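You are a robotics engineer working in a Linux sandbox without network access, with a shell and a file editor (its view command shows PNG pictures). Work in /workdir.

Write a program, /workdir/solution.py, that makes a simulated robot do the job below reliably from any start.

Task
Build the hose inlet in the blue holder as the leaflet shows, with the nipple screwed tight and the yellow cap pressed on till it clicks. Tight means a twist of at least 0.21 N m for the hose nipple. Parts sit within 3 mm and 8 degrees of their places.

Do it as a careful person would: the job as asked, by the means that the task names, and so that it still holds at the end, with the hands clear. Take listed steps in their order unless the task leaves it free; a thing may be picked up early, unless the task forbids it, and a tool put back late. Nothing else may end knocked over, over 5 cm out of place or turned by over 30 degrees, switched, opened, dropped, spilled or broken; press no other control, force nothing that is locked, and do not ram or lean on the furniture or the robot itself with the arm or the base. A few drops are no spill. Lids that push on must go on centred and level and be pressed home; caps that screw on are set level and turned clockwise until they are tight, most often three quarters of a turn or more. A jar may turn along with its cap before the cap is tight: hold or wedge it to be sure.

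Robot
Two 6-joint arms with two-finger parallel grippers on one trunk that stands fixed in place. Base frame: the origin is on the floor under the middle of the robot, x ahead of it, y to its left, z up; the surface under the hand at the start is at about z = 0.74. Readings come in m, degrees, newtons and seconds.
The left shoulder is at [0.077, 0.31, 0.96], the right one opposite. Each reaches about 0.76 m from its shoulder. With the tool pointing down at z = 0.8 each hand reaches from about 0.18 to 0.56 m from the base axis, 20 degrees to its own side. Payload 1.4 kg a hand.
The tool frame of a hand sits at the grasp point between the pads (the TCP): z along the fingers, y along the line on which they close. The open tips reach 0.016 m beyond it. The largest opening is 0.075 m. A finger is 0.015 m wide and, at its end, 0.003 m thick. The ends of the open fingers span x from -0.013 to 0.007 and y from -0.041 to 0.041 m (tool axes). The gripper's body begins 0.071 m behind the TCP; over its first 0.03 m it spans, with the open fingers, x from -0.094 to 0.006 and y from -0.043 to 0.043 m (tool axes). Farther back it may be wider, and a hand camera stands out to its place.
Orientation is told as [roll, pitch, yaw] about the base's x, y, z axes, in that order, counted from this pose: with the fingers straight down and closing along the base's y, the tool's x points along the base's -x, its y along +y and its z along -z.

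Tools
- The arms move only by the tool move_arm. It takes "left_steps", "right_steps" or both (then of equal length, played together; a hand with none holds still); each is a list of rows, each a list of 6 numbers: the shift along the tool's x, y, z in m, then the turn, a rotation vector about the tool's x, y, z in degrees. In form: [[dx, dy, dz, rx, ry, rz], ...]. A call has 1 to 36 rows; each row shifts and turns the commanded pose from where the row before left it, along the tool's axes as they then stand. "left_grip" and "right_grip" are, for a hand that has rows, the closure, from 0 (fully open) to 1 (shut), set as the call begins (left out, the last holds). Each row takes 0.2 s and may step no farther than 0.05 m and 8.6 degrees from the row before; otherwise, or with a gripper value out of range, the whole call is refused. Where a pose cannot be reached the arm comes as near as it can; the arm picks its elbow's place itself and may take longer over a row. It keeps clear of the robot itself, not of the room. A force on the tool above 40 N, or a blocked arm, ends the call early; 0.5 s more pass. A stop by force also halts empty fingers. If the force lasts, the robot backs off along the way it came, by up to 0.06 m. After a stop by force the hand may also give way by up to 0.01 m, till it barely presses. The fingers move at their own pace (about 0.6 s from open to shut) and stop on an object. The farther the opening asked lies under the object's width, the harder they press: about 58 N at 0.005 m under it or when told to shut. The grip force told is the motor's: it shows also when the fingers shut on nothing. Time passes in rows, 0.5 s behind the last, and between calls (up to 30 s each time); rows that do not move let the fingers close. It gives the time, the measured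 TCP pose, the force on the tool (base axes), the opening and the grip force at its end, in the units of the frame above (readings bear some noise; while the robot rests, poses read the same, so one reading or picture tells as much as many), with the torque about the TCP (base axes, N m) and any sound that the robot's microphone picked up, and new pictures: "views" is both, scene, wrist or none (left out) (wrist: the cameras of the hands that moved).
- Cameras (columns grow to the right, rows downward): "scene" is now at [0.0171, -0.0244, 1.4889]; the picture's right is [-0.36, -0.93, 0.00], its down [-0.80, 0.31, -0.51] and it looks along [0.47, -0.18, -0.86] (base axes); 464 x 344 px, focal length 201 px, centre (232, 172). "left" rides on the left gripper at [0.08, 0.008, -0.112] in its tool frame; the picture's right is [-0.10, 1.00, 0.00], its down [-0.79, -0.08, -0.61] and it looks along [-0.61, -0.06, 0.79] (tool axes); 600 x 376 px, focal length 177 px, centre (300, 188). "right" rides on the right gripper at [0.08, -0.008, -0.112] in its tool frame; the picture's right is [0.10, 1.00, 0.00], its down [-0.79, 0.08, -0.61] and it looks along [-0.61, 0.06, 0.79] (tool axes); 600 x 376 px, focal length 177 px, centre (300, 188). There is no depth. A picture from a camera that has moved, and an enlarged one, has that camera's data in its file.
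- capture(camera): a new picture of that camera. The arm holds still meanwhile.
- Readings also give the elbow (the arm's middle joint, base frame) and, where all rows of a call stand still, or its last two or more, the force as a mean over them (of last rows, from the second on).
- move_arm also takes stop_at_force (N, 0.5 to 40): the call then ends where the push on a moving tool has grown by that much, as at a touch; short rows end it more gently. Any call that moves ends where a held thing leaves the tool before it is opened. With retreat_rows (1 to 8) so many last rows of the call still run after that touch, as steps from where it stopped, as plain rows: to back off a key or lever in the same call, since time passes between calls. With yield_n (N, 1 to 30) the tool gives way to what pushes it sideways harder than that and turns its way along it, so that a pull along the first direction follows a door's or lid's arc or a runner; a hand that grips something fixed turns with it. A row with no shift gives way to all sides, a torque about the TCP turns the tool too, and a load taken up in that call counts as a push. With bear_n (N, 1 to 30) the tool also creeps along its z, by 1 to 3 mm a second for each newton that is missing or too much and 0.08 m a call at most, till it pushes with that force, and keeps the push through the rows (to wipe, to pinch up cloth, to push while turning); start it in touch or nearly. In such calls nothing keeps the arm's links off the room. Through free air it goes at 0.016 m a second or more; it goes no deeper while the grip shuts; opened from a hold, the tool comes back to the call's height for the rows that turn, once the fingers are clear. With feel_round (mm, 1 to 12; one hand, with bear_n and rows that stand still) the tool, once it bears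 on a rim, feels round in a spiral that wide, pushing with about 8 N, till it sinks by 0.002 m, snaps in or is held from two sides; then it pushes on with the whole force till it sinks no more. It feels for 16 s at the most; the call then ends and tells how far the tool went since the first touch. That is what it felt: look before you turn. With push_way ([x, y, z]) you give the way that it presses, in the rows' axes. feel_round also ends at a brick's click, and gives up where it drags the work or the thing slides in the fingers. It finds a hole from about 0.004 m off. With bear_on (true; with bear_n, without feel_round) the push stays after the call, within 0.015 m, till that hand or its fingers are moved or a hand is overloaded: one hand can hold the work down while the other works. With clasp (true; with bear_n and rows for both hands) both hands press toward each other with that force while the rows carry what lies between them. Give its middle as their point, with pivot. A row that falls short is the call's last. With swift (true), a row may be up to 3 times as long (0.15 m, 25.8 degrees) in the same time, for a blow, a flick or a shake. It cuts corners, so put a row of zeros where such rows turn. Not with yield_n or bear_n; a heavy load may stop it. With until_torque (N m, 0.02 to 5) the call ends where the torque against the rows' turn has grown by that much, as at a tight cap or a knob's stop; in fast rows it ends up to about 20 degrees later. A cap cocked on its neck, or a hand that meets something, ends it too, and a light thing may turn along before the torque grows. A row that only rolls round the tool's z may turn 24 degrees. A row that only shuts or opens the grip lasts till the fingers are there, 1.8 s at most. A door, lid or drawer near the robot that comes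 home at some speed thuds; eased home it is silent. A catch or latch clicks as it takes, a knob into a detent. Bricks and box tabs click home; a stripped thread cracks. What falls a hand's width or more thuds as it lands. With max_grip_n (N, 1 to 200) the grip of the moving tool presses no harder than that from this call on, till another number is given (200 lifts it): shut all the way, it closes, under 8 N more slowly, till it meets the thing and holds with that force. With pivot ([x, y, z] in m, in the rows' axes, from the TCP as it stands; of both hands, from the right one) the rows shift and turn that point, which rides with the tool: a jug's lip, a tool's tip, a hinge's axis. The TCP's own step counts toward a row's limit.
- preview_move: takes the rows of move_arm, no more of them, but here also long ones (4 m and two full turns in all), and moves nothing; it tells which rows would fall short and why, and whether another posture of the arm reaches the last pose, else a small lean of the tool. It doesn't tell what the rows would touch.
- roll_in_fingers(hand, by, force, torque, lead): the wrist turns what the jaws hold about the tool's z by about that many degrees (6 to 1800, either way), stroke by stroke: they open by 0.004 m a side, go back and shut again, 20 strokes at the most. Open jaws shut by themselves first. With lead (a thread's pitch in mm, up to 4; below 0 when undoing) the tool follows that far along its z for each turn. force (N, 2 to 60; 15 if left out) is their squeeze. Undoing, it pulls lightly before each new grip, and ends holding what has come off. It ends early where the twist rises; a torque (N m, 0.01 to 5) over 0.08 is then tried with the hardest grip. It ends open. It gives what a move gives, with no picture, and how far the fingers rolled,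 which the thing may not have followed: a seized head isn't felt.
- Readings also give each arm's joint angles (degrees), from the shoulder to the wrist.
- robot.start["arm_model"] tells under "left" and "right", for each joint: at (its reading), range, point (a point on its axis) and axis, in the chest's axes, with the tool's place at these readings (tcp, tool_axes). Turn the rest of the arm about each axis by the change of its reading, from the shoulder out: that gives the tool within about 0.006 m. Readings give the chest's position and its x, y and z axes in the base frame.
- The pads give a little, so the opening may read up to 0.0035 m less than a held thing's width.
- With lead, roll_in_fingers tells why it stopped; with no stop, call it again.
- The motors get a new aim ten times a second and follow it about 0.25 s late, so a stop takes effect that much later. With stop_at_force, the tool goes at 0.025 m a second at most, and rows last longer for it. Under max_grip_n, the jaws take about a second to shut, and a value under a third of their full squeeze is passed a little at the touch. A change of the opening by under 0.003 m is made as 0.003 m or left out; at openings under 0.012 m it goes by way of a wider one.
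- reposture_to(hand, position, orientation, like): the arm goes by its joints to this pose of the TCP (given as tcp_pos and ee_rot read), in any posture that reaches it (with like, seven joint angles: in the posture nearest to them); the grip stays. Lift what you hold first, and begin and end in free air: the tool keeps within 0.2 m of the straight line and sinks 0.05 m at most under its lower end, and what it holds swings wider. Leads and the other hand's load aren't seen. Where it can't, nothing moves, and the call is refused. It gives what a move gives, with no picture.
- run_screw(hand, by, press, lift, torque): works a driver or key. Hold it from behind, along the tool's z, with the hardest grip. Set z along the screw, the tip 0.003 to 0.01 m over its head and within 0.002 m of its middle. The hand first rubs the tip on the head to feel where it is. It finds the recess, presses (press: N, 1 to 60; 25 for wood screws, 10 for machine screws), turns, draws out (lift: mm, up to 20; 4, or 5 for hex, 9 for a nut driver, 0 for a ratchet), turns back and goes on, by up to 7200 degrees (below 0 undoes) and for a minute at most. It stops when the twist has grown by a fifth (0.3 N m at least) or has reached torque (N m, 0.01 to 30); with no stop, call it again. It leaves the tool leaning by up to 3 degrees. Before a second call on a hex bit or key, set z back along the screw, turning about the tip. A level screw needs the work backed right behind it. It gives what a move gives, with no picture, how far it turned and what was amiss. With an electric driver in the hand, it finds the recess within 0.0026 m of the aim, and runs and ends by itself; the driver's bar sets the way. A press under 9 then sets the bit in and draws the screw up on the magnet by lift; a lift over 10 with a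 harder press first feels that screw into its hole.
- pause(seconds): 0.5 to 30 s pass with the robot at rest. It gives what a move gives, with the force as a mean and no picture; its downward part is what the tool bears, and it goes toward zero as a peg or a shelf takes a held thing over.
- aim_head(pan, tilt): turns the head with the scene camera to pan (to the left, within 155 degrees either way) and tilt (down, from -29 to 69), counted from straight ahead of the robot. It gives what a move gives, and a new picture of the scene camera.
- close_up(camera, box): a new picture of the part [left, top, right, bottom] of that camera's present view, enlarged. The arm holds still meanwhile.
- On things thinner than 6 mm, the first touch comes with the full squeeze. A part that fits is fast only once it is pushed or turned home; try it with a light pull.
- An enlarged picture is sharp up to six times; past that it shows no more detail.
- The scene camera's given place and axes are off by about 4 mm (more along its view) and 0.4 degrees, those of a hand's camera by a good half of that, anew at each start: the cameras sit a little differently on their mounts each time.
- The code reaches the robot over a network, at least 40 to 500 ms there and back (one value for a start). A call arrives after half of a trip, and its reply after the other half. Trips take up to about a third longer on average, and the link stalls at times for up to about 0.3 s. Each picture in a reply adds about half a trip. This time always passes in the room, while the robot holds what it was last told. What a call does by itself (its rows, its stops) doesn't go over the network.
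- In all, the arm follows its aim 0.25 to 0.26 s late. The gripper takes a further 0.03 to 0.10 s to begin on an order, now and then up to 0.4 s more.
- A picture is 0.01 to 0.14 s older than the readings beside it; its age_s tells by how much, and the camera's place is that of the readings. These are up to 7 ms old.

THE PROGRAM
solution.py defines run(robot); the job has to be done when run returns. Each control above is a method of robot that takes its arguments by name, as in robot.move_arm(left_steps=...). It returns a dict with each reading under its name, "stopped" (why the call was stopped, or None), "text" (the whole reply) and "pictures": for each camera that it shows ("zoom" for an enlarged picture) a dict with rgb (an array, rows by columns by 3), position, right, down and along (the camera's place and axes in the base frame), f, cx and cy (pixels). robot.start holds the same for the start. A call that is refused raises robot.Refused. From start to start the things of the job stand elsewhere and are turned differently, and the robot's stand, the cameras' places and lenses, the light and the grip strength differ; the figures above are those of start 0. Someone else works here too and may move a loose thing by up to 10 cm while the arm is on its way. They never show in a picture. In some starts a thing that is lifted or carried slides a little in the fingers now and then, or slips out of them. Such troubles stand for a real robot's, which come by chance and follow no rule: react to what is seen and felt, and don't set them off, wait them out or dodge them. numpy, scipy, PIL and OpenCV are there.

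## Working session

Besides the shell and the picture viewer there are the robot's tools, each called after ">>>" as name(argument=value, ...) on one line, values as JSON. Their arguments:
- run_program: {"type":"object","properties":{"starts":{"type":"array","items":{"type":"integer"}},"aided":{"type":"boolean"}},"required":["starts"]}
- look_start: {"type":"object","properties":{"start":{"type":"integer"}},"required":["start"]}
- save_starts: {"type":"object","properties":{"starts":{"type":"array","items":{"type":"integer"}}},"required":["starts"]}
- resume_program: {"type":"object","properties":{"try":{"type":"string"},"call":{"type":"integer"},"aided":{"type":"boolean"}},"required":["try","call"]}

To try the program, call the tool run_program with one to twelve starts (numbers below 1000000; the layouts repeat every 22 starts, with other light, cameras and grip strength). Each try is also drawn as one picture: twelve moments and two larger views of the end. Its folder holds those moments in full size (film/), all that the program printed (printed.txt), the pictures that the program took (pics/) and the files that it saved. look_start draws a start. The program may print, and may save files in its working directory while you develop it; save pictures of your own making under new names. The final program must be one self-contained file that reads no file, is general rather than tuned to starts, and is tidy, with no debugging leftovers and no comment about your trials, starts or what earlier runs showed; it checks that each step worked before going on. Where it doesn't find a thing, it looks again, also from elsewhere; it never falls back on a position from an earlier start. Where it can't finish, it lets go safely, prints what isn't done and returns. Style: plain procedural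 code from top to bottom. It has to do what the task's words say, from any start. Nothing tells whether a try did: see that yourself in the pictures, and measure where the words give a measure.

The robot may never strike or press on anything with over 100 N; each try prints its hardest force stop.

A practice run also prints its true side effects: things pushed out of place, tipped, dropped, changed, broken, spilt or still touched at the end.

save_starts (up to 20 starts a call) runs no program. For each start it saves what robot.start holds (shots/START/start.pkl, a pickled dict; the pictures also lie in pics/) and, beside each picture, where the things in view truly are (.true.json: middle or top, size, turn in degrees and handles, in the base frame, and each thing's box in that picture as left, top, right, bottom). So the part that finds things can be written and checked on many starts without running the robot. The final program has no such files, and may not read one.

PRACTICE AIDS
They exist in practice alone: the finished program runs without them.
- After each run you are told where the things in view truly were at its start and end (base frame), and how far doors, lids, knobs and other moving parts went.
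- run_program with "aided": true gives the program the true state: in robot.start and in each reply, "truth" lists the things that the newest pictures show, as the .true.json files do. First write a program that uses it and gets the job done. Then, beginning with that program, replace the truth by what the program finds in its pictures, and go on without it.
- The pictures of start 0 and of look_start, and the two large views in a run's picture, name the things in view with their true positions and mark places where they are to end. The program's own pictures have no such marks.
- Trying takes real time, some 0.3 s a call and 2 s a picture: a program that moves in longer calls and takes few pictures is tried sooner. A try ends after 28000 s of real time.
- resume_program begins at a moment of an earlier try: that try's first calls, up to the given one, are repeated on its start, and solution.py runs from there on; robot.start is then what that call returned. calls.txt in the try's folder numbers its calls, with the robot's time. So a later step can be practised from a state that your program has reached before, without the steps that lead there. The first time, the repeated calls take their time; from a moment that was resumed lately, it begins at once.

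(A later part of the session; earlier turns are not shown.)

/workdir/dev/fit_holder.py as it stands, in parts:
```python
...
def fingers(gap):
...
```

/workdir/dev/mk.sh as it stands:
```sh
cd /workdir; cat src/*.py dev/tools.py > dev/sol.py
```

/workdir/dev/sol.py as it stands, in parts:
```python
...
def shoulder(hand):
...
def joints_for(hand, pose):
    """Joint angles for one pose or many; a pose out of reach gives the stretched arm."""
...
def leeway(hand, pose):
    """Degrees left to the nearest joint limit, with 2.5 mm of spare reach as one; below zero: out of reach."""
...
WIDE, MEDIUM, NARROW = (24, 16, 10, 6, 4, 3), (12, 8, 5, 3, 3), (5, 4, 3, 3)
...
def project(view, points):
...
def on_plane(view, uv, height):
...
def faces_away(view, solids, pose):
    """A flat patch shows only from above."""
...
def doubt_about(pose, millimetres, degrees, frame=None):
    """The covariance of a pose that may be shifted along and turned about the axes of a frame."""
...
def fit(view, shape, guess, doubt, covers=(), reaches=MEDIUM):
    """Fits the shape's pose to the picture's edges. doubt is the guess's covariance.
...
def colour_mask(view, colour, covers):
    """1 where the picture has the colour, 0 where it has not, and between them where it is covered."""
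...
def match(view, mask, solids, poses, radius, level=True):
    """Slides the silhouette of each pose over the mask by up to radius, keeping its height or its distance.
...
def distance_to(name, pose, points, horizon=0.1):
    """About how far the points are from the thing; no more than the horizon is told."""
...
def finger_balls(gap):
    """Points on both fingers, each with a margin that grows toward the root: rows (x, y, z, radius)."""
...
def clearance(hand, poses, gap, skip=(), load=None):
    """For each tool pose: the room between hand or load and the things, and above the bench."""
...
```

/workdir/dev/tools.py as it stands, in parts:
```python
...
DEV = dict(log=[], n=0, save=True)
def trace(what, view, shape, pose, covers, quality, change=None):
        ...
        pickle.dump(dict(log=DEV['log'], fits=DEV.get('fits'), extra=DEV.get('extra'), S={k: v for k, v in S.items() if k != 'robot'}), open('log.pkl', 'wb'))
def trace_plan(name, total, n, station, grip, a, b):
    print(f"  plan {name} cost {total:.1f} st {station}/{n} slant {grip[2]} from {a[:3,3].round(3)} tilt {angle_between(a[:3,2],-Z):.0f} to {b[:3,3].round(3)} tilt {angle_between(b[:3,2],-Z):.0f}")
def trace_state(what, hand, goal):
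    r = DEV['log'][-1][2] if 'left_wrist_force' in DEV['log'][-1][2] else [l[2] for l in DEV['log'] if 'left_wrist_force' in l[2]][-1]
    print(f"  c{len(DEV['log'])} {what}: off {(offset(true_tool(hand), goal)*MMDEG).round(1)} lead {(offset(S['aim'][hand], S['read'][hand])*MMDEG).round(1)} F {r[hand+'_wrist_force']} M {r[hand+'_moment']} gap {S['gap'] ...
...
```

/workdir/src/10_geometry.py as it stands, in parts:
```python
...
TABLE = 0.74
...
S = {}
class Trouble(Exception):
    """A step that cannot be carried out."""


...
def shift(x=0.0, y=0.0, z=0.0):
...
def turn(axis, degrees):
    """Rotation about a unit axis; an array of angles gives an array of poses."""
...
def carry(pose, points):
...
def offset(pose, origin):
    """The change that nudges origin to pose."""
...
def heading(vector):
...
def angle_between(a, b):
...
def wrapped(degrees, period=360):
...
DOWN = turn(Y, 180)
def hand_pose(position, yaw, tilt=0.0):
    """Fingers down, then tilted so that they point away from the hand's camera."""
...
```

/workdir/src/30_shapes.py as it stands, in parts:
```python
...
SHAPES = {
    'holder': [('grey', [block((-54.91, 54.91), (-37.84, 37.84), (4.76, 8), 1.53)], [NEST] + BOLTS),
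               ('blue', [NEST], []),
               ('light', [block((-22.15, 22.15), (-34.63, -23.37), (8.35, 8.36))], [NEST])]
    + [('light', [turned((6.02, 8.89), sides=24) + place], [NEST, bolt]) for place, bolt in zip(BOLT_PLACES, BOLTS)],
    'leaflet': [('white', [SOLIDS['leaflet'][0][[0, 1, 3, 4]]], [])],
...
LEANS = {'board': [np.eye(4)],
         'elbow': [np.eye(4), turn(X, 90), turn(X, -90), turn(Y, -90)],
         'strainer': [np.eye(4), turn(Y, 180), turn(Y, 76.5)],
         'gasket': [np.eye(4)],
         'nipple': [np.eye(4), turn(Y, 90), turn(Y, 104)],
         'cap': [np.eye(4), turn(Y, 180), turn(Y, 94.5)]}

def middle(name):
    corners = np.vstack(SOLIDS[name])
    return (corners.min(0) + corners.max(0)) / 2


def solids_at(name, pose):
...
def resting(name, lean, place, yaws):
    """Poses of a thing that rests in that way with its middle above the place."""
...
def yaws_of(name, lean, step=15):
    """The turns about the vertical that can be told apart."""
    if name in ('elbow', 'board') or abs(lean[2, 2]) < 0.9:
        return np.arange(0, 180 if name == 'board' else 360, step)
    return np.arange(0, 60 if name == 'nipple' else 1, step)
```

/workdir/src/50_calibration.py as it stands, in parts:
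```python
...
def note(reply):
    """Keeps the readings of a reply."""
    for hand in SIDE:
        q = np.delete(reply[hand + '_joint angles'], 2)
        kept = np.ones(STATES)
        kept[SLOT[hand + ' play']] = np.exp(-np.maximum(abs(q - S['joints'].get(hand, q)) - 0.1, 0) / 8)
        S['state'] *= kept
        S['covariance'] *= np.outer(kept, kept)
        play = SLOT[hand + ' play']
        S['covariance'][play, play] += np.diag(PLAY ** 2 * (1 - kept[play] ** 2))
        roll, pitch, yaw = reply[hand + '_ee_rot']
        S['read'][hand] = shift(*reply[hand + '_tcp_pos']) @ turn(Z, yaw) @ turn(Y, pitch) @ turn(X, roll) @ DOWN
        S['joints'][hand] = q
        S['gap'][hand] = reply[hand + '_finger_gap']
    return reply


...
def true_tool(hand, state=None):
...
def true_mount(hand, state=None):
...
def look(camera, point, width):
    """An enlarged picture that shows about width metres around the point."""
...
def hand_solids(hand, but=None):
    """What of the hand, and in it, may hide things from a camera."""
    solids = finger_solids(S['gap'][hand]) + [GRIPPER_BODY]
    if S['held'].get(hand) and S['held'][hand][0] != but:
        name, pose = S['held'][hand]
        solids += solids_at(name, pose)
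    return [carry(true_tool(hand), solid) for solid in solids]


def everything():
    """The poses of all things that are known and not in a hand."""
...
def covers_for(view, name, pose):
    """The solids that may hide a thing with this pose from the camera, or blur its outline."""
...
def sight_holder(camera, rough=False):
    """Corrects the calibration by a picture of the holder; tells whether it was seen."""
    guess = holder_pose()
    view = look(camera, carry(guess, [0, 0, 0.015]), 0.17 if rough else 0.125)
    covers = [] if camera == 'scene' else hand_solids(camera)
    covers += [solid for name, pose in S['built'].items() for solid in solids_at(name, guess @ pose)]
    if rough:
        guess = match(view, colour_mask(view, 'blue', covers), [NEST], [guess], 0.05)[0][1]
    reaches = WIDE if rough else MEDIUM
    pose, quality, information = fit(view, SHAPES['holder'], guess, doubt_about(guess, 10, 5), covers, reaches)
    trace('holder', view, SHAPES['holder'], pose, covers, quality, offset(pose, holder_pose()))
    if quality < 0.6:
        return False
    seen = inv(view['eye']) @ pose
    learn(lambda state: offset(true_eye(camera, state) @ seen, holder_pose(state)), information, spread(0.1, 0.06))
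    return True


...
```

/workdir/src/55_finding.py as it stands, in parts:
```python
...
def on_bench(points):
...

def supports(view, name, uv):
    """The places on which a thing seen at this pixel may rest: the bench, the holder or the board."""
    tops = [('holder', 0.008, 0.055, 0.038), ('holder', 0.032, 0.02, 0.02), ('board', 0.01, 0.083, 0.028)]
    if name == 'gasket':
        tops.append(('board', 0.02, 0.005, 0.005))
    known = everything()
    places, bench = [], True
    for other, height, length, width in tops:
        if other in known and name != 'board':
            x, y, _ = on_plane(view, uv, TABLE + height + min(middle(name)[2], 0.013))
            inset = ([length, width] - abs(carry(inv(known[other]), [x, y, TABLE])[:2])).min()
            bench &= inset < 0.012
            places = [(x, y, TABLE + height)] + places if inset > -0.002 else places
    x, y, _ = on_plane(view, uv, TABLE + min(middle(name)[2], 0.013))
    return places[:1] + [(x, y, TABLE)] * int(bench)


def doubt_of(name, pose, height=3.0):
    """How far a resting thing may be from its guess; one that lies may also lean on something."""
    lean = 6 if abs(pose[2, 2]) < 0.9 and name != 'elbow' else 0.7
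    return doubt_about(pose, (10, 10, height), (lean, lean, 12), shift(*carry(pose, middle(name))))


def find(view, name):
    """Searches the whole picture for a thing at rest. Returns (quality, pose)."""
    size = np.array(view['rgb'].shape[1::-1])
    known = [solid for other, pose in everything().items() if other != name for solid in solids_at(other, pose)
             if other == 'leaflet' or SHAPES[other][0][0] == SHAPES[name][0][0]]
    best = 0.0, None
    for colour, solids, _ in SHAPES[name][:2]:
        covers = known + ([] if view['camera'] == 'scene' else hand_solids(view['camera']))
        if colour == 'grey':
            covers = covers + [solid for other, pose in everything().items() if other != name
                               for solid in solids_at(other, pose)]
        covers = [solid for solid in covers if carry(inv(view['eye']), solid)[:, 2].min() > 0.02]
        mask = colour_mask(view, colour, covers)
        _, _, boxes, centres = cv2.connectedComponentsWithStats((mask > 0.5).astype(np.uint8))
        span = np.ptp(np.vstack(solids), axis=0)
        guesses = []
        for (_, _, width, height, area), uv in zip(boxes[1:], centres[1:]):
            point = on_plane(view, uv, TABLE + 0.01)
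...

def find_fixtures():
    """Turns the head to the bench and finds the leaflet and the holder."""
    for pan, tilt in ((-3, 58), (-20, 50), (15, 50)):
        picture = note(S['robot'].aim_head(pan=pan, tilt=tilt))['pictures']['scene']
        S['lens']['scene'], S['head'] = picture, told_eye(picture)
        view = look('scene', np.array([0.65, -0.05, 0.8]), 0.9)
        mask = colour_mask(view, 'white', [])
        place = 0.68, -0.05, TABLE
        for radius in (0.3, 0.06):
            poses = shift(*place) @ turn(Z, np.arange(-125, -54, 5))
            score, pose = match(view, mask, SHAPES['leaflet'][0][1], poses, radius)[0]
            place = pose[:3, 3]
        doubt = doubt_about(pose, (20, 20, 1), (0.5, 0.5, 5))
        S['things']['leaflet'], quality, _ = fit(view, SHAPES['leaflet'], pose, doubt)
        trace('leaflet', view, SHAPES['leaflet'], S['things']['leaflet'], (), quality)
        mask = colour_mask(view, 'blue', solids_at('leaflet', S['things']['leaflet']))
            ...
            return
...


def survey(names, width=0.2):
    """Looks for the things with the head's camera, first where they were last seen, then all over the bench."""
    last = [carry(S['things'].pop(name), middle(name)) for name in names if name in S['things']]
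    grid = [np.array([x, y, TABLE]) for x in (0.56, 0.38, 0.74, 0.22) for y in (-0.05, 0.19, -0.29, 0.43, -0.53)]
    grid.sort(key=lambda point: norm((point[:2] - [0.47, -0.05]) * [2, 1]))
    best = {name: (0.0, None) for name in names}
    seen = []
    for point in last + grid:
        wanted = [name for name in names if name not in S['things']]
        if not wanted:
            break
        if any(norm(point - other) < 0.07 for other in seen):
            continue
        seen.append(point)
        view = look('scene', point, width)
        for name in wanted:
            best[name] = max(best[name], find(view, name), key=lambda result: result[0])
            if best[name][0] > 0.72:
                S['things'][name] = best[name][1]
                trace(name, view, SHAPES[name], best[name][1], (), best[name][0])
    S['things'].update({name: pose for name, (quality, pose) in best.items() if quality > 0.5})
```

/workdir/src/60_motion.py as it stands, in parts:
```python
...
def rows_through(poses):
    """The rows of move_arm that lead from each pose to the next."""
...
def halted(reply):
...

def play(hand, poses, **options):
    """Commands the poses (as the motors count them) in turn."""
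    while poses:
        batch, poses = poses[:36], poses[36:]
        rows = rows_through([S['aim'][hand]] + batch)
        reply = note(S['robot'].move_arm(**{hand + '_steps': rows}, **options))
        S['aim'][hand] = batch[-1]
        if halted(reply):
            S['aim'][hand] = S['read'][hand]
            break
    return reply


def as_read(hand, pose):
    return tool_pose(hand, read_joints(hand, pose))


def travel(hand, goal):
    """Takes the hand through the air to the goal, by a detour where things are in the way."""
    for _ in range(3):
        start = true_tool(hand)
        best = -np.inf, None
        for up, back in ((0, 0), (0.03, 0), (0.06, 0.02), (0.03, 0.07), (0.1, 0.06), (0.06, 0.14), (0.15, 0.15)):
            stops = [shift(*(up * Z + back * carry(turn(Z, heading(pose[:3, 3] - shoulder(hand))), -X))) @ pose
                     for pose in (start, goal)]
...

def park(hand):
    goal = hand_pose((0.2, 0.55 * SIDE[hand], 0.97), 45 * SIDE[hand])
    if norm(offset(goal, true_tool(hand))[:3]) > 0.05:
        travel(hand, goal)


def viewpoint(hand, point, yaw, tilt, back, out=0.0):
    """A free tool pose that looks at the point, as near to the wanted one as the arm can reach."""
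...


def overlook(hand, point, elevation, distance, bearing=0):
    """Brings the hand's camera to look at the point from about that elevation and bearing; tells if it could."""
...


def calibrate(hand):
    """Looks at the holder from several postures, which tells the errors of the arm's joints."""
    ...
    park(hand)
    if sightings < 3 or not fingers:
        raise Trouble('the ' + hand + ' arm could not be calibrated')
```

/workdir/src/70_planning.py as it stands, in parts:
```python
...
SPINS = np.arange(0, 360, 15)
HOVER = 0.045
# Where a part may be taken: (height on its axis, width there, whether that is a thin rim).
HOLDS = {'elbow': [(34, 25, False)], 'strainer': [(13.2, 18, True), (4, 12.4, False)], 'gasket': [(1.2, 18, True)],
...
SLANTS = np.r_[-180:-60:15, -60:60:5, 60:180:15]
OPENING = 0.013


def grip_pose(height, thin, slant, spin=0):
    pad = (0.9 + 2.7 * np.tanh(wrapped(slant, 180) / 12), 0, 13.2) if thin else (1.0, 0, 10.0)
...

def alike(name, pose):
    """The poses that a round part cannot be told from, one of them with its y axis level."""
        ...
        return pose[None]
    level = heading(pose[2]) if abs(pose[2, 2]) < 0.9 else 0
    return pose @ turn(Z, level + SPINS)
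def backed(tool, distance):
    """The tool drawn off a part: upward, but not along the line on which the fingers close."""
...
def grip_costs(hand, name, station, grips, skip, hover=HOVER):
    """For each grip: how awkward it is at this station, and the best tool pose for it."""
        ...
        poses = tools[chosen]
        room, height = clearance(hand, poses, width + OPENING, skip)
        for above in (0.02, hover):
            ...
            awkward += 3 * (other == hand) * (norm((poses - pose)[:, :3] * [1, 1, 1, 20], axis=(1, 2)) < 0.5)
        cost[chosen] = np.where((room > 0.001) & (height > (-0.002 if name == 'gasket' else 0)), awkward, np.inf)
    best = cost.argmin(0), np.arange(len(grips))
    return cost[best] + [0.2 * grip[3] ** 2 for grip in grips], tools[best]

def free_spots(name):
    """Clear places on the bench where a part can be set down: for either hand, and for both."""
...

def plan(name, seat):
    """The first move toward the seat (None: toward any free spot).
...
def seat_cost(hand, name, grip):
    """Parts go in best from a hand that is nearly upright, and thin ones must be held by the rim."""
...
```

View /tmp/a.png

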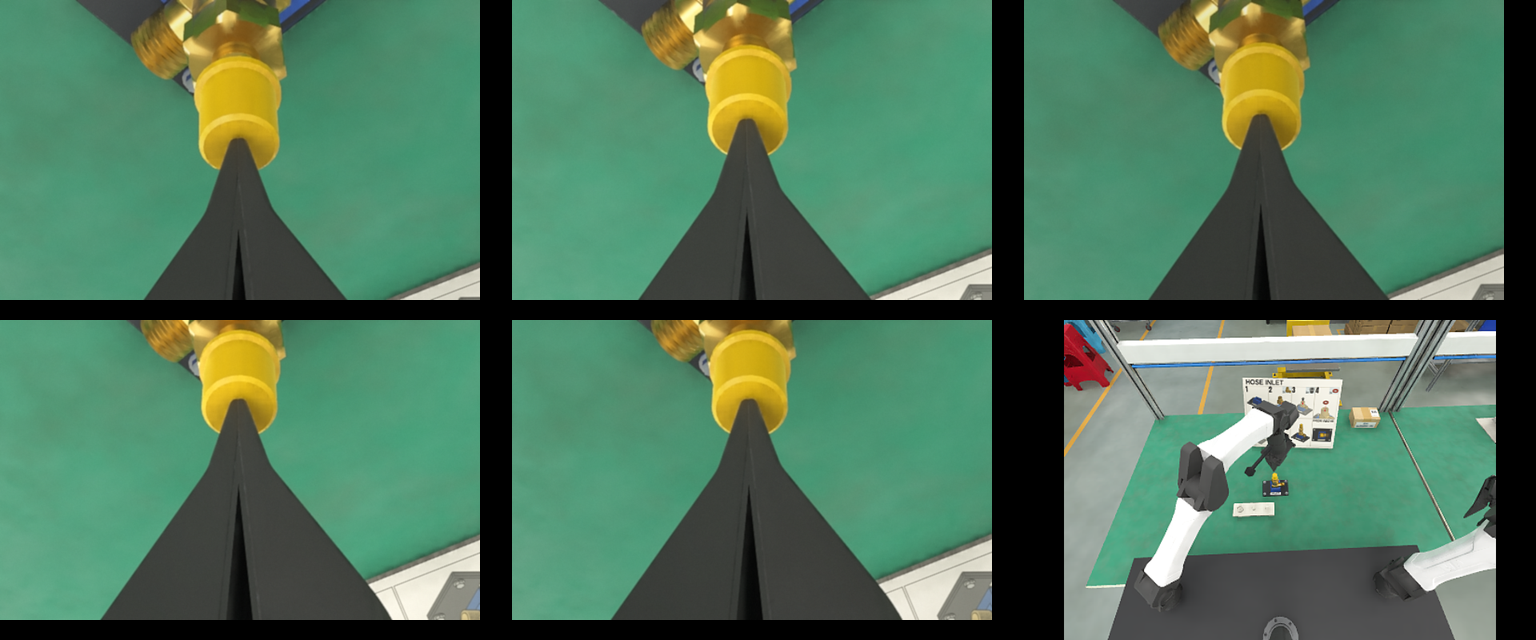

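```bash
cd /workdir && cp -r src src_v1 && python - <<'E'
import re
def sub(p,a,b,n=1):
    s=open(p).read(); assert a in s,(p,a); open(p,'w').write(s.replace(a,b,n))
def cut(p,a,b,new):
    s=open(p).read(); i=s.index(a); j=s.index(b,i) if b else len(s); open(p,'w').write(s[:i]+new+s[j:])
sub('src/10_geometry.py','''    """A step that cannot be carried out."""
''','''    """A step did not work."""


class Slip(Trouble):
    """A part has left the fingers."""
''')
p='src/30_shapes.py'
sub(p,"turn(X, -90), turn(Y, -90)],","turn(X, -90), turn(Y, -90), turn(Y, 180)],")
sub(p,"abs(lean[2, 2]) < 0.9:","abs(lean[2, 2]) < 0.999:")
sub(p,'''def middle(name):''','''def tumbled(name):
    """The leans of a part that has come to rest against something."""
    if name == 'elbow':
        return [turn(Y, tilt) @ turn(Z, roll) for tilt in range(18, 180, 18)
                for roll in np.linspace(0, 360, int(18 * np.sin(np.radians(tilt))) + 1, endpoint=False)]
    return [turn(Y, tilt) for tilt in range(15, 91 if name == 'gasket' else 180, 15)]


def middle(name):''')
p='src/50_calibration.py'
sub(p,"    if S['held'].get(hand) and S","    if hand in S['held'] and S")
sub(p,'''    if quality < 0.6:
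        return False
    seen''','''    if quality < 0.6:
        return not rough and sight_holder(camera, rough=True)
    seen''')
sub(p,'''    """Keeps the readings of a reply."""
''','''    """Keeps the readings of a reply."""
    S['reply'] = reply
''')

p='src/55_finding.py'
cut(p,'def supports','def find_fixtures','''def supports(view, name, uv):
    """The places on which a thing seen at this pixel may rest, the highest first."""
    tops = [('holder', 0.008, 0.055, 0.038), ('board', 0.01, 0.083, 0.028), ('holder', 0.02, 0.012, 0.012),
            ('holder', 0.032, 0.02, 0.02)]
    if name == 'gasket':
        tops.append(('board', 0.02, 0.005, 0.005))
    if 'elbow' in S['built']:
        tops.append(('holder', 0.059, 0.012, 0.012))
    known = everything()
    places, bench = [], True
    for other, height, length, width in tops:
        if other in known and name != 'board':
            x, y, _ = on_plane(view, uv, TABLE + height + min(middle(name)[2], 0.013))
            inset = ([length, width] - abs(carry(inv(known[other]), [x, y, TABLE])[:2])).min()
            bench &= inset < 0.012
            places = [(x, y, TABLE + height)] + places if inset > -0.002 else places
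    x, y, _ = on_plane(view, uv, TABLE + min(middle(name)[2], 0.013))
    return places[:1 if view['camera'] == 'scene' else 3] + [(x, y, TABLE)] * int(bench)


def stands_level(name, pose):
    return abs(pose[2, :3] if name == 'elbow' else pose[2, 2:3]).max() > 0.999


def doubt_of(name, pose, height=3.0):
    """How far a resting thing may be from its guess; one that is not level may lean on something."""
    lean, more = (0.7, 0) if stands_level(name, pose) else (7, 1)
    return doubt_about(pose, (10, 10, height + more), (lean, lean, 12), shift(*carry(pose, middle(name))))


def find(view, name, leans):
    """Searches the whole picture for a thing at rest in one of these ways. Returns (quality, pose)."""
    size = np.array(view['rgb'].shape[1::-1])
    known = [solid for other, pose in everything().items() if other != name for solid in solids_at(other, pose)
             if other == 'leaflet' or SHAPES[other][0][0] == SHAPES[name][0][0]]
    best = 0.0, None
    for colour, solids, _ in SHAPES[name][:2]:
        covers = known + ([] if view['camera'] == 'scene' else hand_solids(view['camera']))
        if colour == 'grey':
            covers = covers + [solid for other, pose in everything().items() if other != name
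                               for solid in solids_at(other, pose)]
        covers = [solid for solid in covers if carry(inv(view['eye']), solid)[:, 2].min() > 0.02]
        mask = colour_mask(view, colour, covers)
        _, _, boxes, centres = cv2.connectedComponentsWithStats((mask > 0.5).astype(np.uint8))
        span = np.ptp(np.vstack(solids), axis=0)
        guesses = []
        for (_, _, width, height, area), uv in zip(boxes[1:], centres[1:]):
            point = on_plane(view, uv, TABLE + 0.01)
            pixel = carry(inv(view['eye']), point)[2] / view['f']
            if not on_bench(point) or not 0.12 < area * pixel ** 2 / (span[1] * span.max()) < 6:
                continue
            for place in supports(view, name, uv):
                poses = [pose for lean in leans for pose in resting(name, lean, place, yaws_of(name, lean))
                         if not faces_away(view, solids, pose)]
                if poses:
                    guesses += match(view, mask, solids, poses, 0.008 + 0.3 * max(width, height) * pixel)[:8]
        for score, guess in sorted(guesses, key=lambda result: -result[0])[:10]:
            uv = project(view, np.vstack(solids_at(name, guess)))
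            if score > 0.35 and uv.min() > 0 and (uv < size).all():
                hiding = covers_for(view, name, guess)
                reaches = NARROW if np.ptp(uv, axis=0).max() < 80 else MEDIUM
                pose, quality, _ = fit(view, SHAPES[name], guess, doubt_of(name, guess), hiding, reaches)
                best = max(best, (0.6 * quality + 0.4 * score, pose), key=lambda result: result[0])
    return best


''')
cut(p,'def survey',None,'''def survey(names, width=0.2):
    """Looks for the things with the head's camera, first where they were last seen, then all over the bench.

    Returns the best guess at each of them as (quality, pose).
    """
    before = {name: S['things'].pop(name) for name in names if name in S['things']}
    last = [carry(pose, middle(name)) for name, pose in before.items()]
    grid = [np.array([x, y, TABLE]) for x in (0.56, 0.38, 0.74, 0.22) for y in (-0.05, 0.19, -0.29, 0.43, -0.53)]
    grid.sort(key=lambda point: norm((point[:2] - [0.47, -0.05]) * [2, 1]))
    best = {name: (0.0, None) for name in names}
    seen = []
    for point in last + grid:
        wanted = [name for name in names if name not in S['things']]
        if not wanted:
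            break
        if any(norm(point - other) < 0.07 for other in seen):
            continue
        seen.append(point)
        view = look('scene', point, width)
        for name in wanted:
            best[name] = max(best[name], find(view, name, LEANS[name]), key=lambda result: result[0])
            if best[name][0] > 0.72:
                S['things'][name] = best[name][1]
                trace(name, view, SHAPES[name], best[name][1], (), best[name][0])
    for name, (quality, pose) in best.items():
        if name not in S['things'] and (name in before or quality > 0.55):
            S['things'][name] = pose if quality > 0.55 else before[name]
    return best


''')

p='src/60_motion.py'
cut(p,'def play','def as_read','''def play(hand, poses, **options):
    """Commands the poses (as the motors count them) in turn, and notices if a held part is lost."""
    while poses:
        batch, poses = poses[:36], poses[36:]
        try:
            reply = S['robot'].move_arm(**{hand + '_steps': rows_through([S['aim'][hand]] + batch)}, **options)
        except S['robot'].Refused as refusal:
            raise Trouble(str(refusal))
        S['aim'][hand] = batch[-1]
        if halted(note(reply)):
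            S['aim'][hand] = S['read'][hand]
            break
    if hand in S['held'] and not holding(hand):
        name, pose = S['held'].pop(hand)
        S['last'][name] = carry(true_tool(hand) @ pose, middle(name))
        raise Slip('the ' + name + ' slipped from the fingers')
    return reply


def holding(hand):
    return -0.006 < S['gap'][hand] - S['width'] < 0.003


''')
cut(p,'def park','def viewpoint','''def parking(hand):
    return hand_pose((0.2, 0.55 * SIDE[hand], 0.97), 45 * SIDE[hand])


def park(but=None):
    for hand in SIDE:
        if hand != but and norm(offset(parking(hand), true_tool(hand))[:3]) > 0.05:
            travel(hand, parking(hand))


''')
cut(p,'def overlook','def calibrate','''def overlook(point, elevation, distance, bearing=0):
    """Brings a hand's camera to look at the point from about that elevation and bearing.

    Returns the hand, or None if neither can do so.
    """
    hands = sorted(SIDE, key=lambda hand: norm(point - shoulder(hand)) + 0.2 * norm(point - true_tool(hand)[:3, 3]))
    for lower, farther in ((0, 0), (0, 0.04), (8, 0.02), (16, 0.04), (24, 0.08)):
        for hand in hands:
            azimuth = heading(point - shoulder(hand))
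            mount = true_mount(hand)
            poses = np.array([turn(Z, azimuth) @ turn(Y, -pitch) @ turn(X, lean) @ DOWN @ turn(Z, roll)
                              for pitch in range(-10, 51, 10) for lean in (-25, 0, 25) for roll in range(-90, 91, 30)])
            sight = carry(turn(Z, azimuth + bearing) @ turn(Y, elevation - lower), -X) * (distance + farther)
            poses[:, :3, 3] = point + sight - poses[:, :3, :3] @ mount[:3, 3]
            seen = carry(inv(poses @ mount), [point])[:, 0]
            slant = seen[:, :2] / np.maximum(seen[:, 2:], 1e-3)
            poses = poses[(abs(slant[:, 0]) < 0.9) & (abs(slant[:, 1] + 0.3) < 0.42) & (leeway(hand, poses) > 5)]
            if len(poses):
                room, height = clearance(hand, poses, S['gap'][hand])
                poses = poses[(room > 0.02) & (height > 0.06)]
            if len(poses):
                park(but=hand)
                travel(hand, poses[norm(joints_for(hand, poses) - S['joints'][hand], axis=1).argmin()])
                return hand
    return None


''')
sub(p,"    park(hand)\n    if sightings","    park()\n    if sightings")

p='src/70_planning.py'
cut(p,"# Where a part may be taken","def alike",'''# Where a part may be taken: (height on its axis, width there, whether that is a thin rim, turns about the axis).
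HOLDS = {'elbow': [(36, 25, False, SPINS), (12, 26, False, (0, 180))],
         'strainer': [(13.2, 18, True, [0]), (4, 12.4, False, [0])],
         'gasket': [(1.2, 18, True, [0])],
         'nipple': [(32, 12.7, False, [0]), (40, 12.7, False, [0]), (16, 30, False, [0]), (3, 19.2, False, [0])],
         'cap': [(11, 19, False, [0])]}
SLANTS = np.r_[-180:-60:15, -60:60:5, 60:180:15]
OPENING = 0.013


def grip_pose(height, thin, slant, spin=0):
    pad = (0.9 + 2.7 * np.tanh(wrapped(slant, 180) / 12), 0, 13.2) if thin else (-1.5, 0, 10.0)
    return hand_pose((0, 0, height / 1000), spin, slant) @ shift(*-np.array(pad) / 1000)


def grips_for(name):
    """All grips in which the fingers touch the part only where they should: (pose, width, rank)."""
    grips = []
    for rank, (height, width, thin, spins) in enumerate(HOLDS[name]):
        points = np.vstack([finger_balls(width / 1000 + more)[:, :3] for more in (0.003, OPENING)])
        for pose in (grip_pose(height, thin, slant, spin) for slant in SLANTS for spin in spins):
            if distance_to(name, np.eye(4), carry(pose, points)).min() > 0.001:
                grips.append((pose, width / 1000, rank))
    return grips


''')
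sub(p,"level = heading(pose[2]) if abs(pose[2, 2]) < 0.9 else 0","level = 0 if stands_level(name, pose) else heading(pose[2])")
sub(p,"room, height = clearance(hand, poses, width + OPENING, skip)","room, height = clearance(hand, shift(z=SCRAPE.get(name, 0)) @ poses, width + OPENING, skip)")
sub(p,"(height > (-0.002 if name == 'gasket' else 0))","(height > 0)")
sub(p,"OPENING = 0.013\n","OPENING = 0.013\n# A flat part is pinched with the finger tips on what it lies on.\nSCRAPE = {'gasket': 0.003}\n")
sub(p,"0.2 * grip[3] ** 2","0.2 * grip[2] ** 2")
cut(p,'def plan(',None,'''def seat_cost(name, grip):
    """Parts go in best from a hand that is nearly upright, and must be held by their upper end."""
    pose, _, rank = grip
    slant = np.degrees(np.arctan2(-pose[2, 0], -pose[2, 2]))
    if rank > (name == 'nipple') or abs(slant - 8) > (35 if HOLDS[name][0][2] else 45):
        return np.inf
    return ((slant - 10) / 22) ** 2


def plan(name, seat, begun=None):
    """The next move toward the seat (None: toward any free spot); of a begun move, the grip is kept.

    A move tells the hand, the grip, the tool's pose at the part and the station that the part goes to.
    """
    grips = grips_for(name)
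    if begun:
        grip = inv(S['held'][begun['hand']][1])
        grips.append((grip if name == 'elbow' else turn(Z, 90 - heading(grip[:3, 1])) @ grip,
                      begun['width'], begun['rank']))
    now = begun['tool'] @ inv(begun['grip']) if begun else S['things'][name]
    stations = [alike(name, now)] + ([] if seat is None else [alike(name, seat)])
    for spot in free_spots(name):
        for lean in LEANS[name] if now[2, 2] < 0.9 else LEANS[name][:1]:
            if lean[2, 2] > -0.5:
                yaws = SPINS[::2] if name == 'elbow' or lean[2, 2] < 0.9 else SPINS[:1]
                stations += [alike(name, pose) for pose in resting(name, lean, spot, yaws)]
    costs, tools = [], []
    for index, station in enumerate(stations):
        seated = index == 1 and seat is not None
        skip = [name] + list(S['built']) * seated
        results = [grip_costs(hand, name, station, grips, skip, HOVER - 0.01 * seated) for hand in SIDE]
        costs.append(np.concatenate([result[0] for result in results]))
        tools.append(np.concatenate([result[1] for result in results]))
        if begun and index == 0:
            costs[0] = np.array([0 if hand == begun['hand'] and grip is grips[-1] else np.inf
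                                 for hand in SIDE for grip in grips])
        if seated:
            costs[1] += [seat_cost(name, grip) for grip in grips] * 2
            if (costs[0] + costs[1]).min() < 3:
                break
    costs = np.array(costs)
    to_go = np.zeros(len(costs)) if seat is None else np.where(np.arange(len(costs)) == 1, 0, np.inf)
    to_go[0] = np.inf
    for _ in range(3):
        onward = (costs + to_go[:, None]).min(0)
        to_go[1:] = np.minimum(to_go, 3 + (costs + onward).min(1))[1:]
    total = costs[0] + costs + to_go[:, None]
    if np.isinf(total.min()):
        raise Trouble('there is no way to take the ' + name)
    station, choice = np.unravel_index(total.argmin(), total.shape)
    grip, width, rank = grips[choice % len(grips)]
    trace_plan(name, total.min(), len(costs), station, grip, rank, tools[0][choice], tools[station][choice])
    return {'hand': list(SIDE)[choice // len(grips)], 'grip': grip, 'width': width, 'rank': rank,
            'tool': now @ grip if begun else tools[0][choice], 'target': tools[station][choice] @ inv(grip),
            'seated': station == 1 and seat is not None}


def feasible(hand, name, tool, skip):
    """Whether the hand can still get to this pose and away from it."""
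    room, height = clearance(hand, shift(z=SCRAPE.get(name, 0)) @ tool[None], S['width'] + OPENING, skip)
    return min(leeway(hand, tool), leeway(hand, backed(tool, 0.02))) > 2 and min(room[0], height[0]) > -0.001


''')
p='dev/tools.py'
cut(p,'def trace_plan','def trace_state','''def trace_plan(name, total, n, station, grip, rank, a, b):
    print(f"  plan {name} cost {total:.1f} st {station}/{n} rank {rank} slant {np.degrees(np.arctan2(-grip[2,0],-grip[2,2])):.0f} from {a[:3,3].round(3)} tilt {angle_between(a[:3,2],-Z):.0f} to {b[:3,3].round(3)} tilt {angle_between(b[:3,2],-Z):.0f}")
def trace_note(*a):
    print(f"c{len(DEV['log'])} NOTE", *[x.round(4) if isinstance(x,np.ndarray) else round(x,4) if isinstance(x,float) else x for x in a])
''')
E
python - <<'E'
import pickle,cv2,numpy as np
D=pickle.load(open('/workdir/runs/024_start2/log.pkl','rb'))
for tag,v,m in D['extra']: print(tag,v['rgb'].shape,v['f'],m[:3,3],v['eye'][:3,3])
E
```

```text
empty (376, 600, 3) 1056.4 [4.50143062e-01 4.56374573e-04 8.02000588e-01] [0.40251923 0.03546791 0.96307749]
strainer (376, 600, 3) 1056.4 [4.50156065e-01 2.81273348e-04 8.03028727e-01] [ 0.40506332 -0.03485043  0.96431012]
gasket (376, 600, 3) 1062.0 [4.50776207e-01 3.44946435e-04 8.01991267e-01] [0.40088038 0.03667166 0.96072928]
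```

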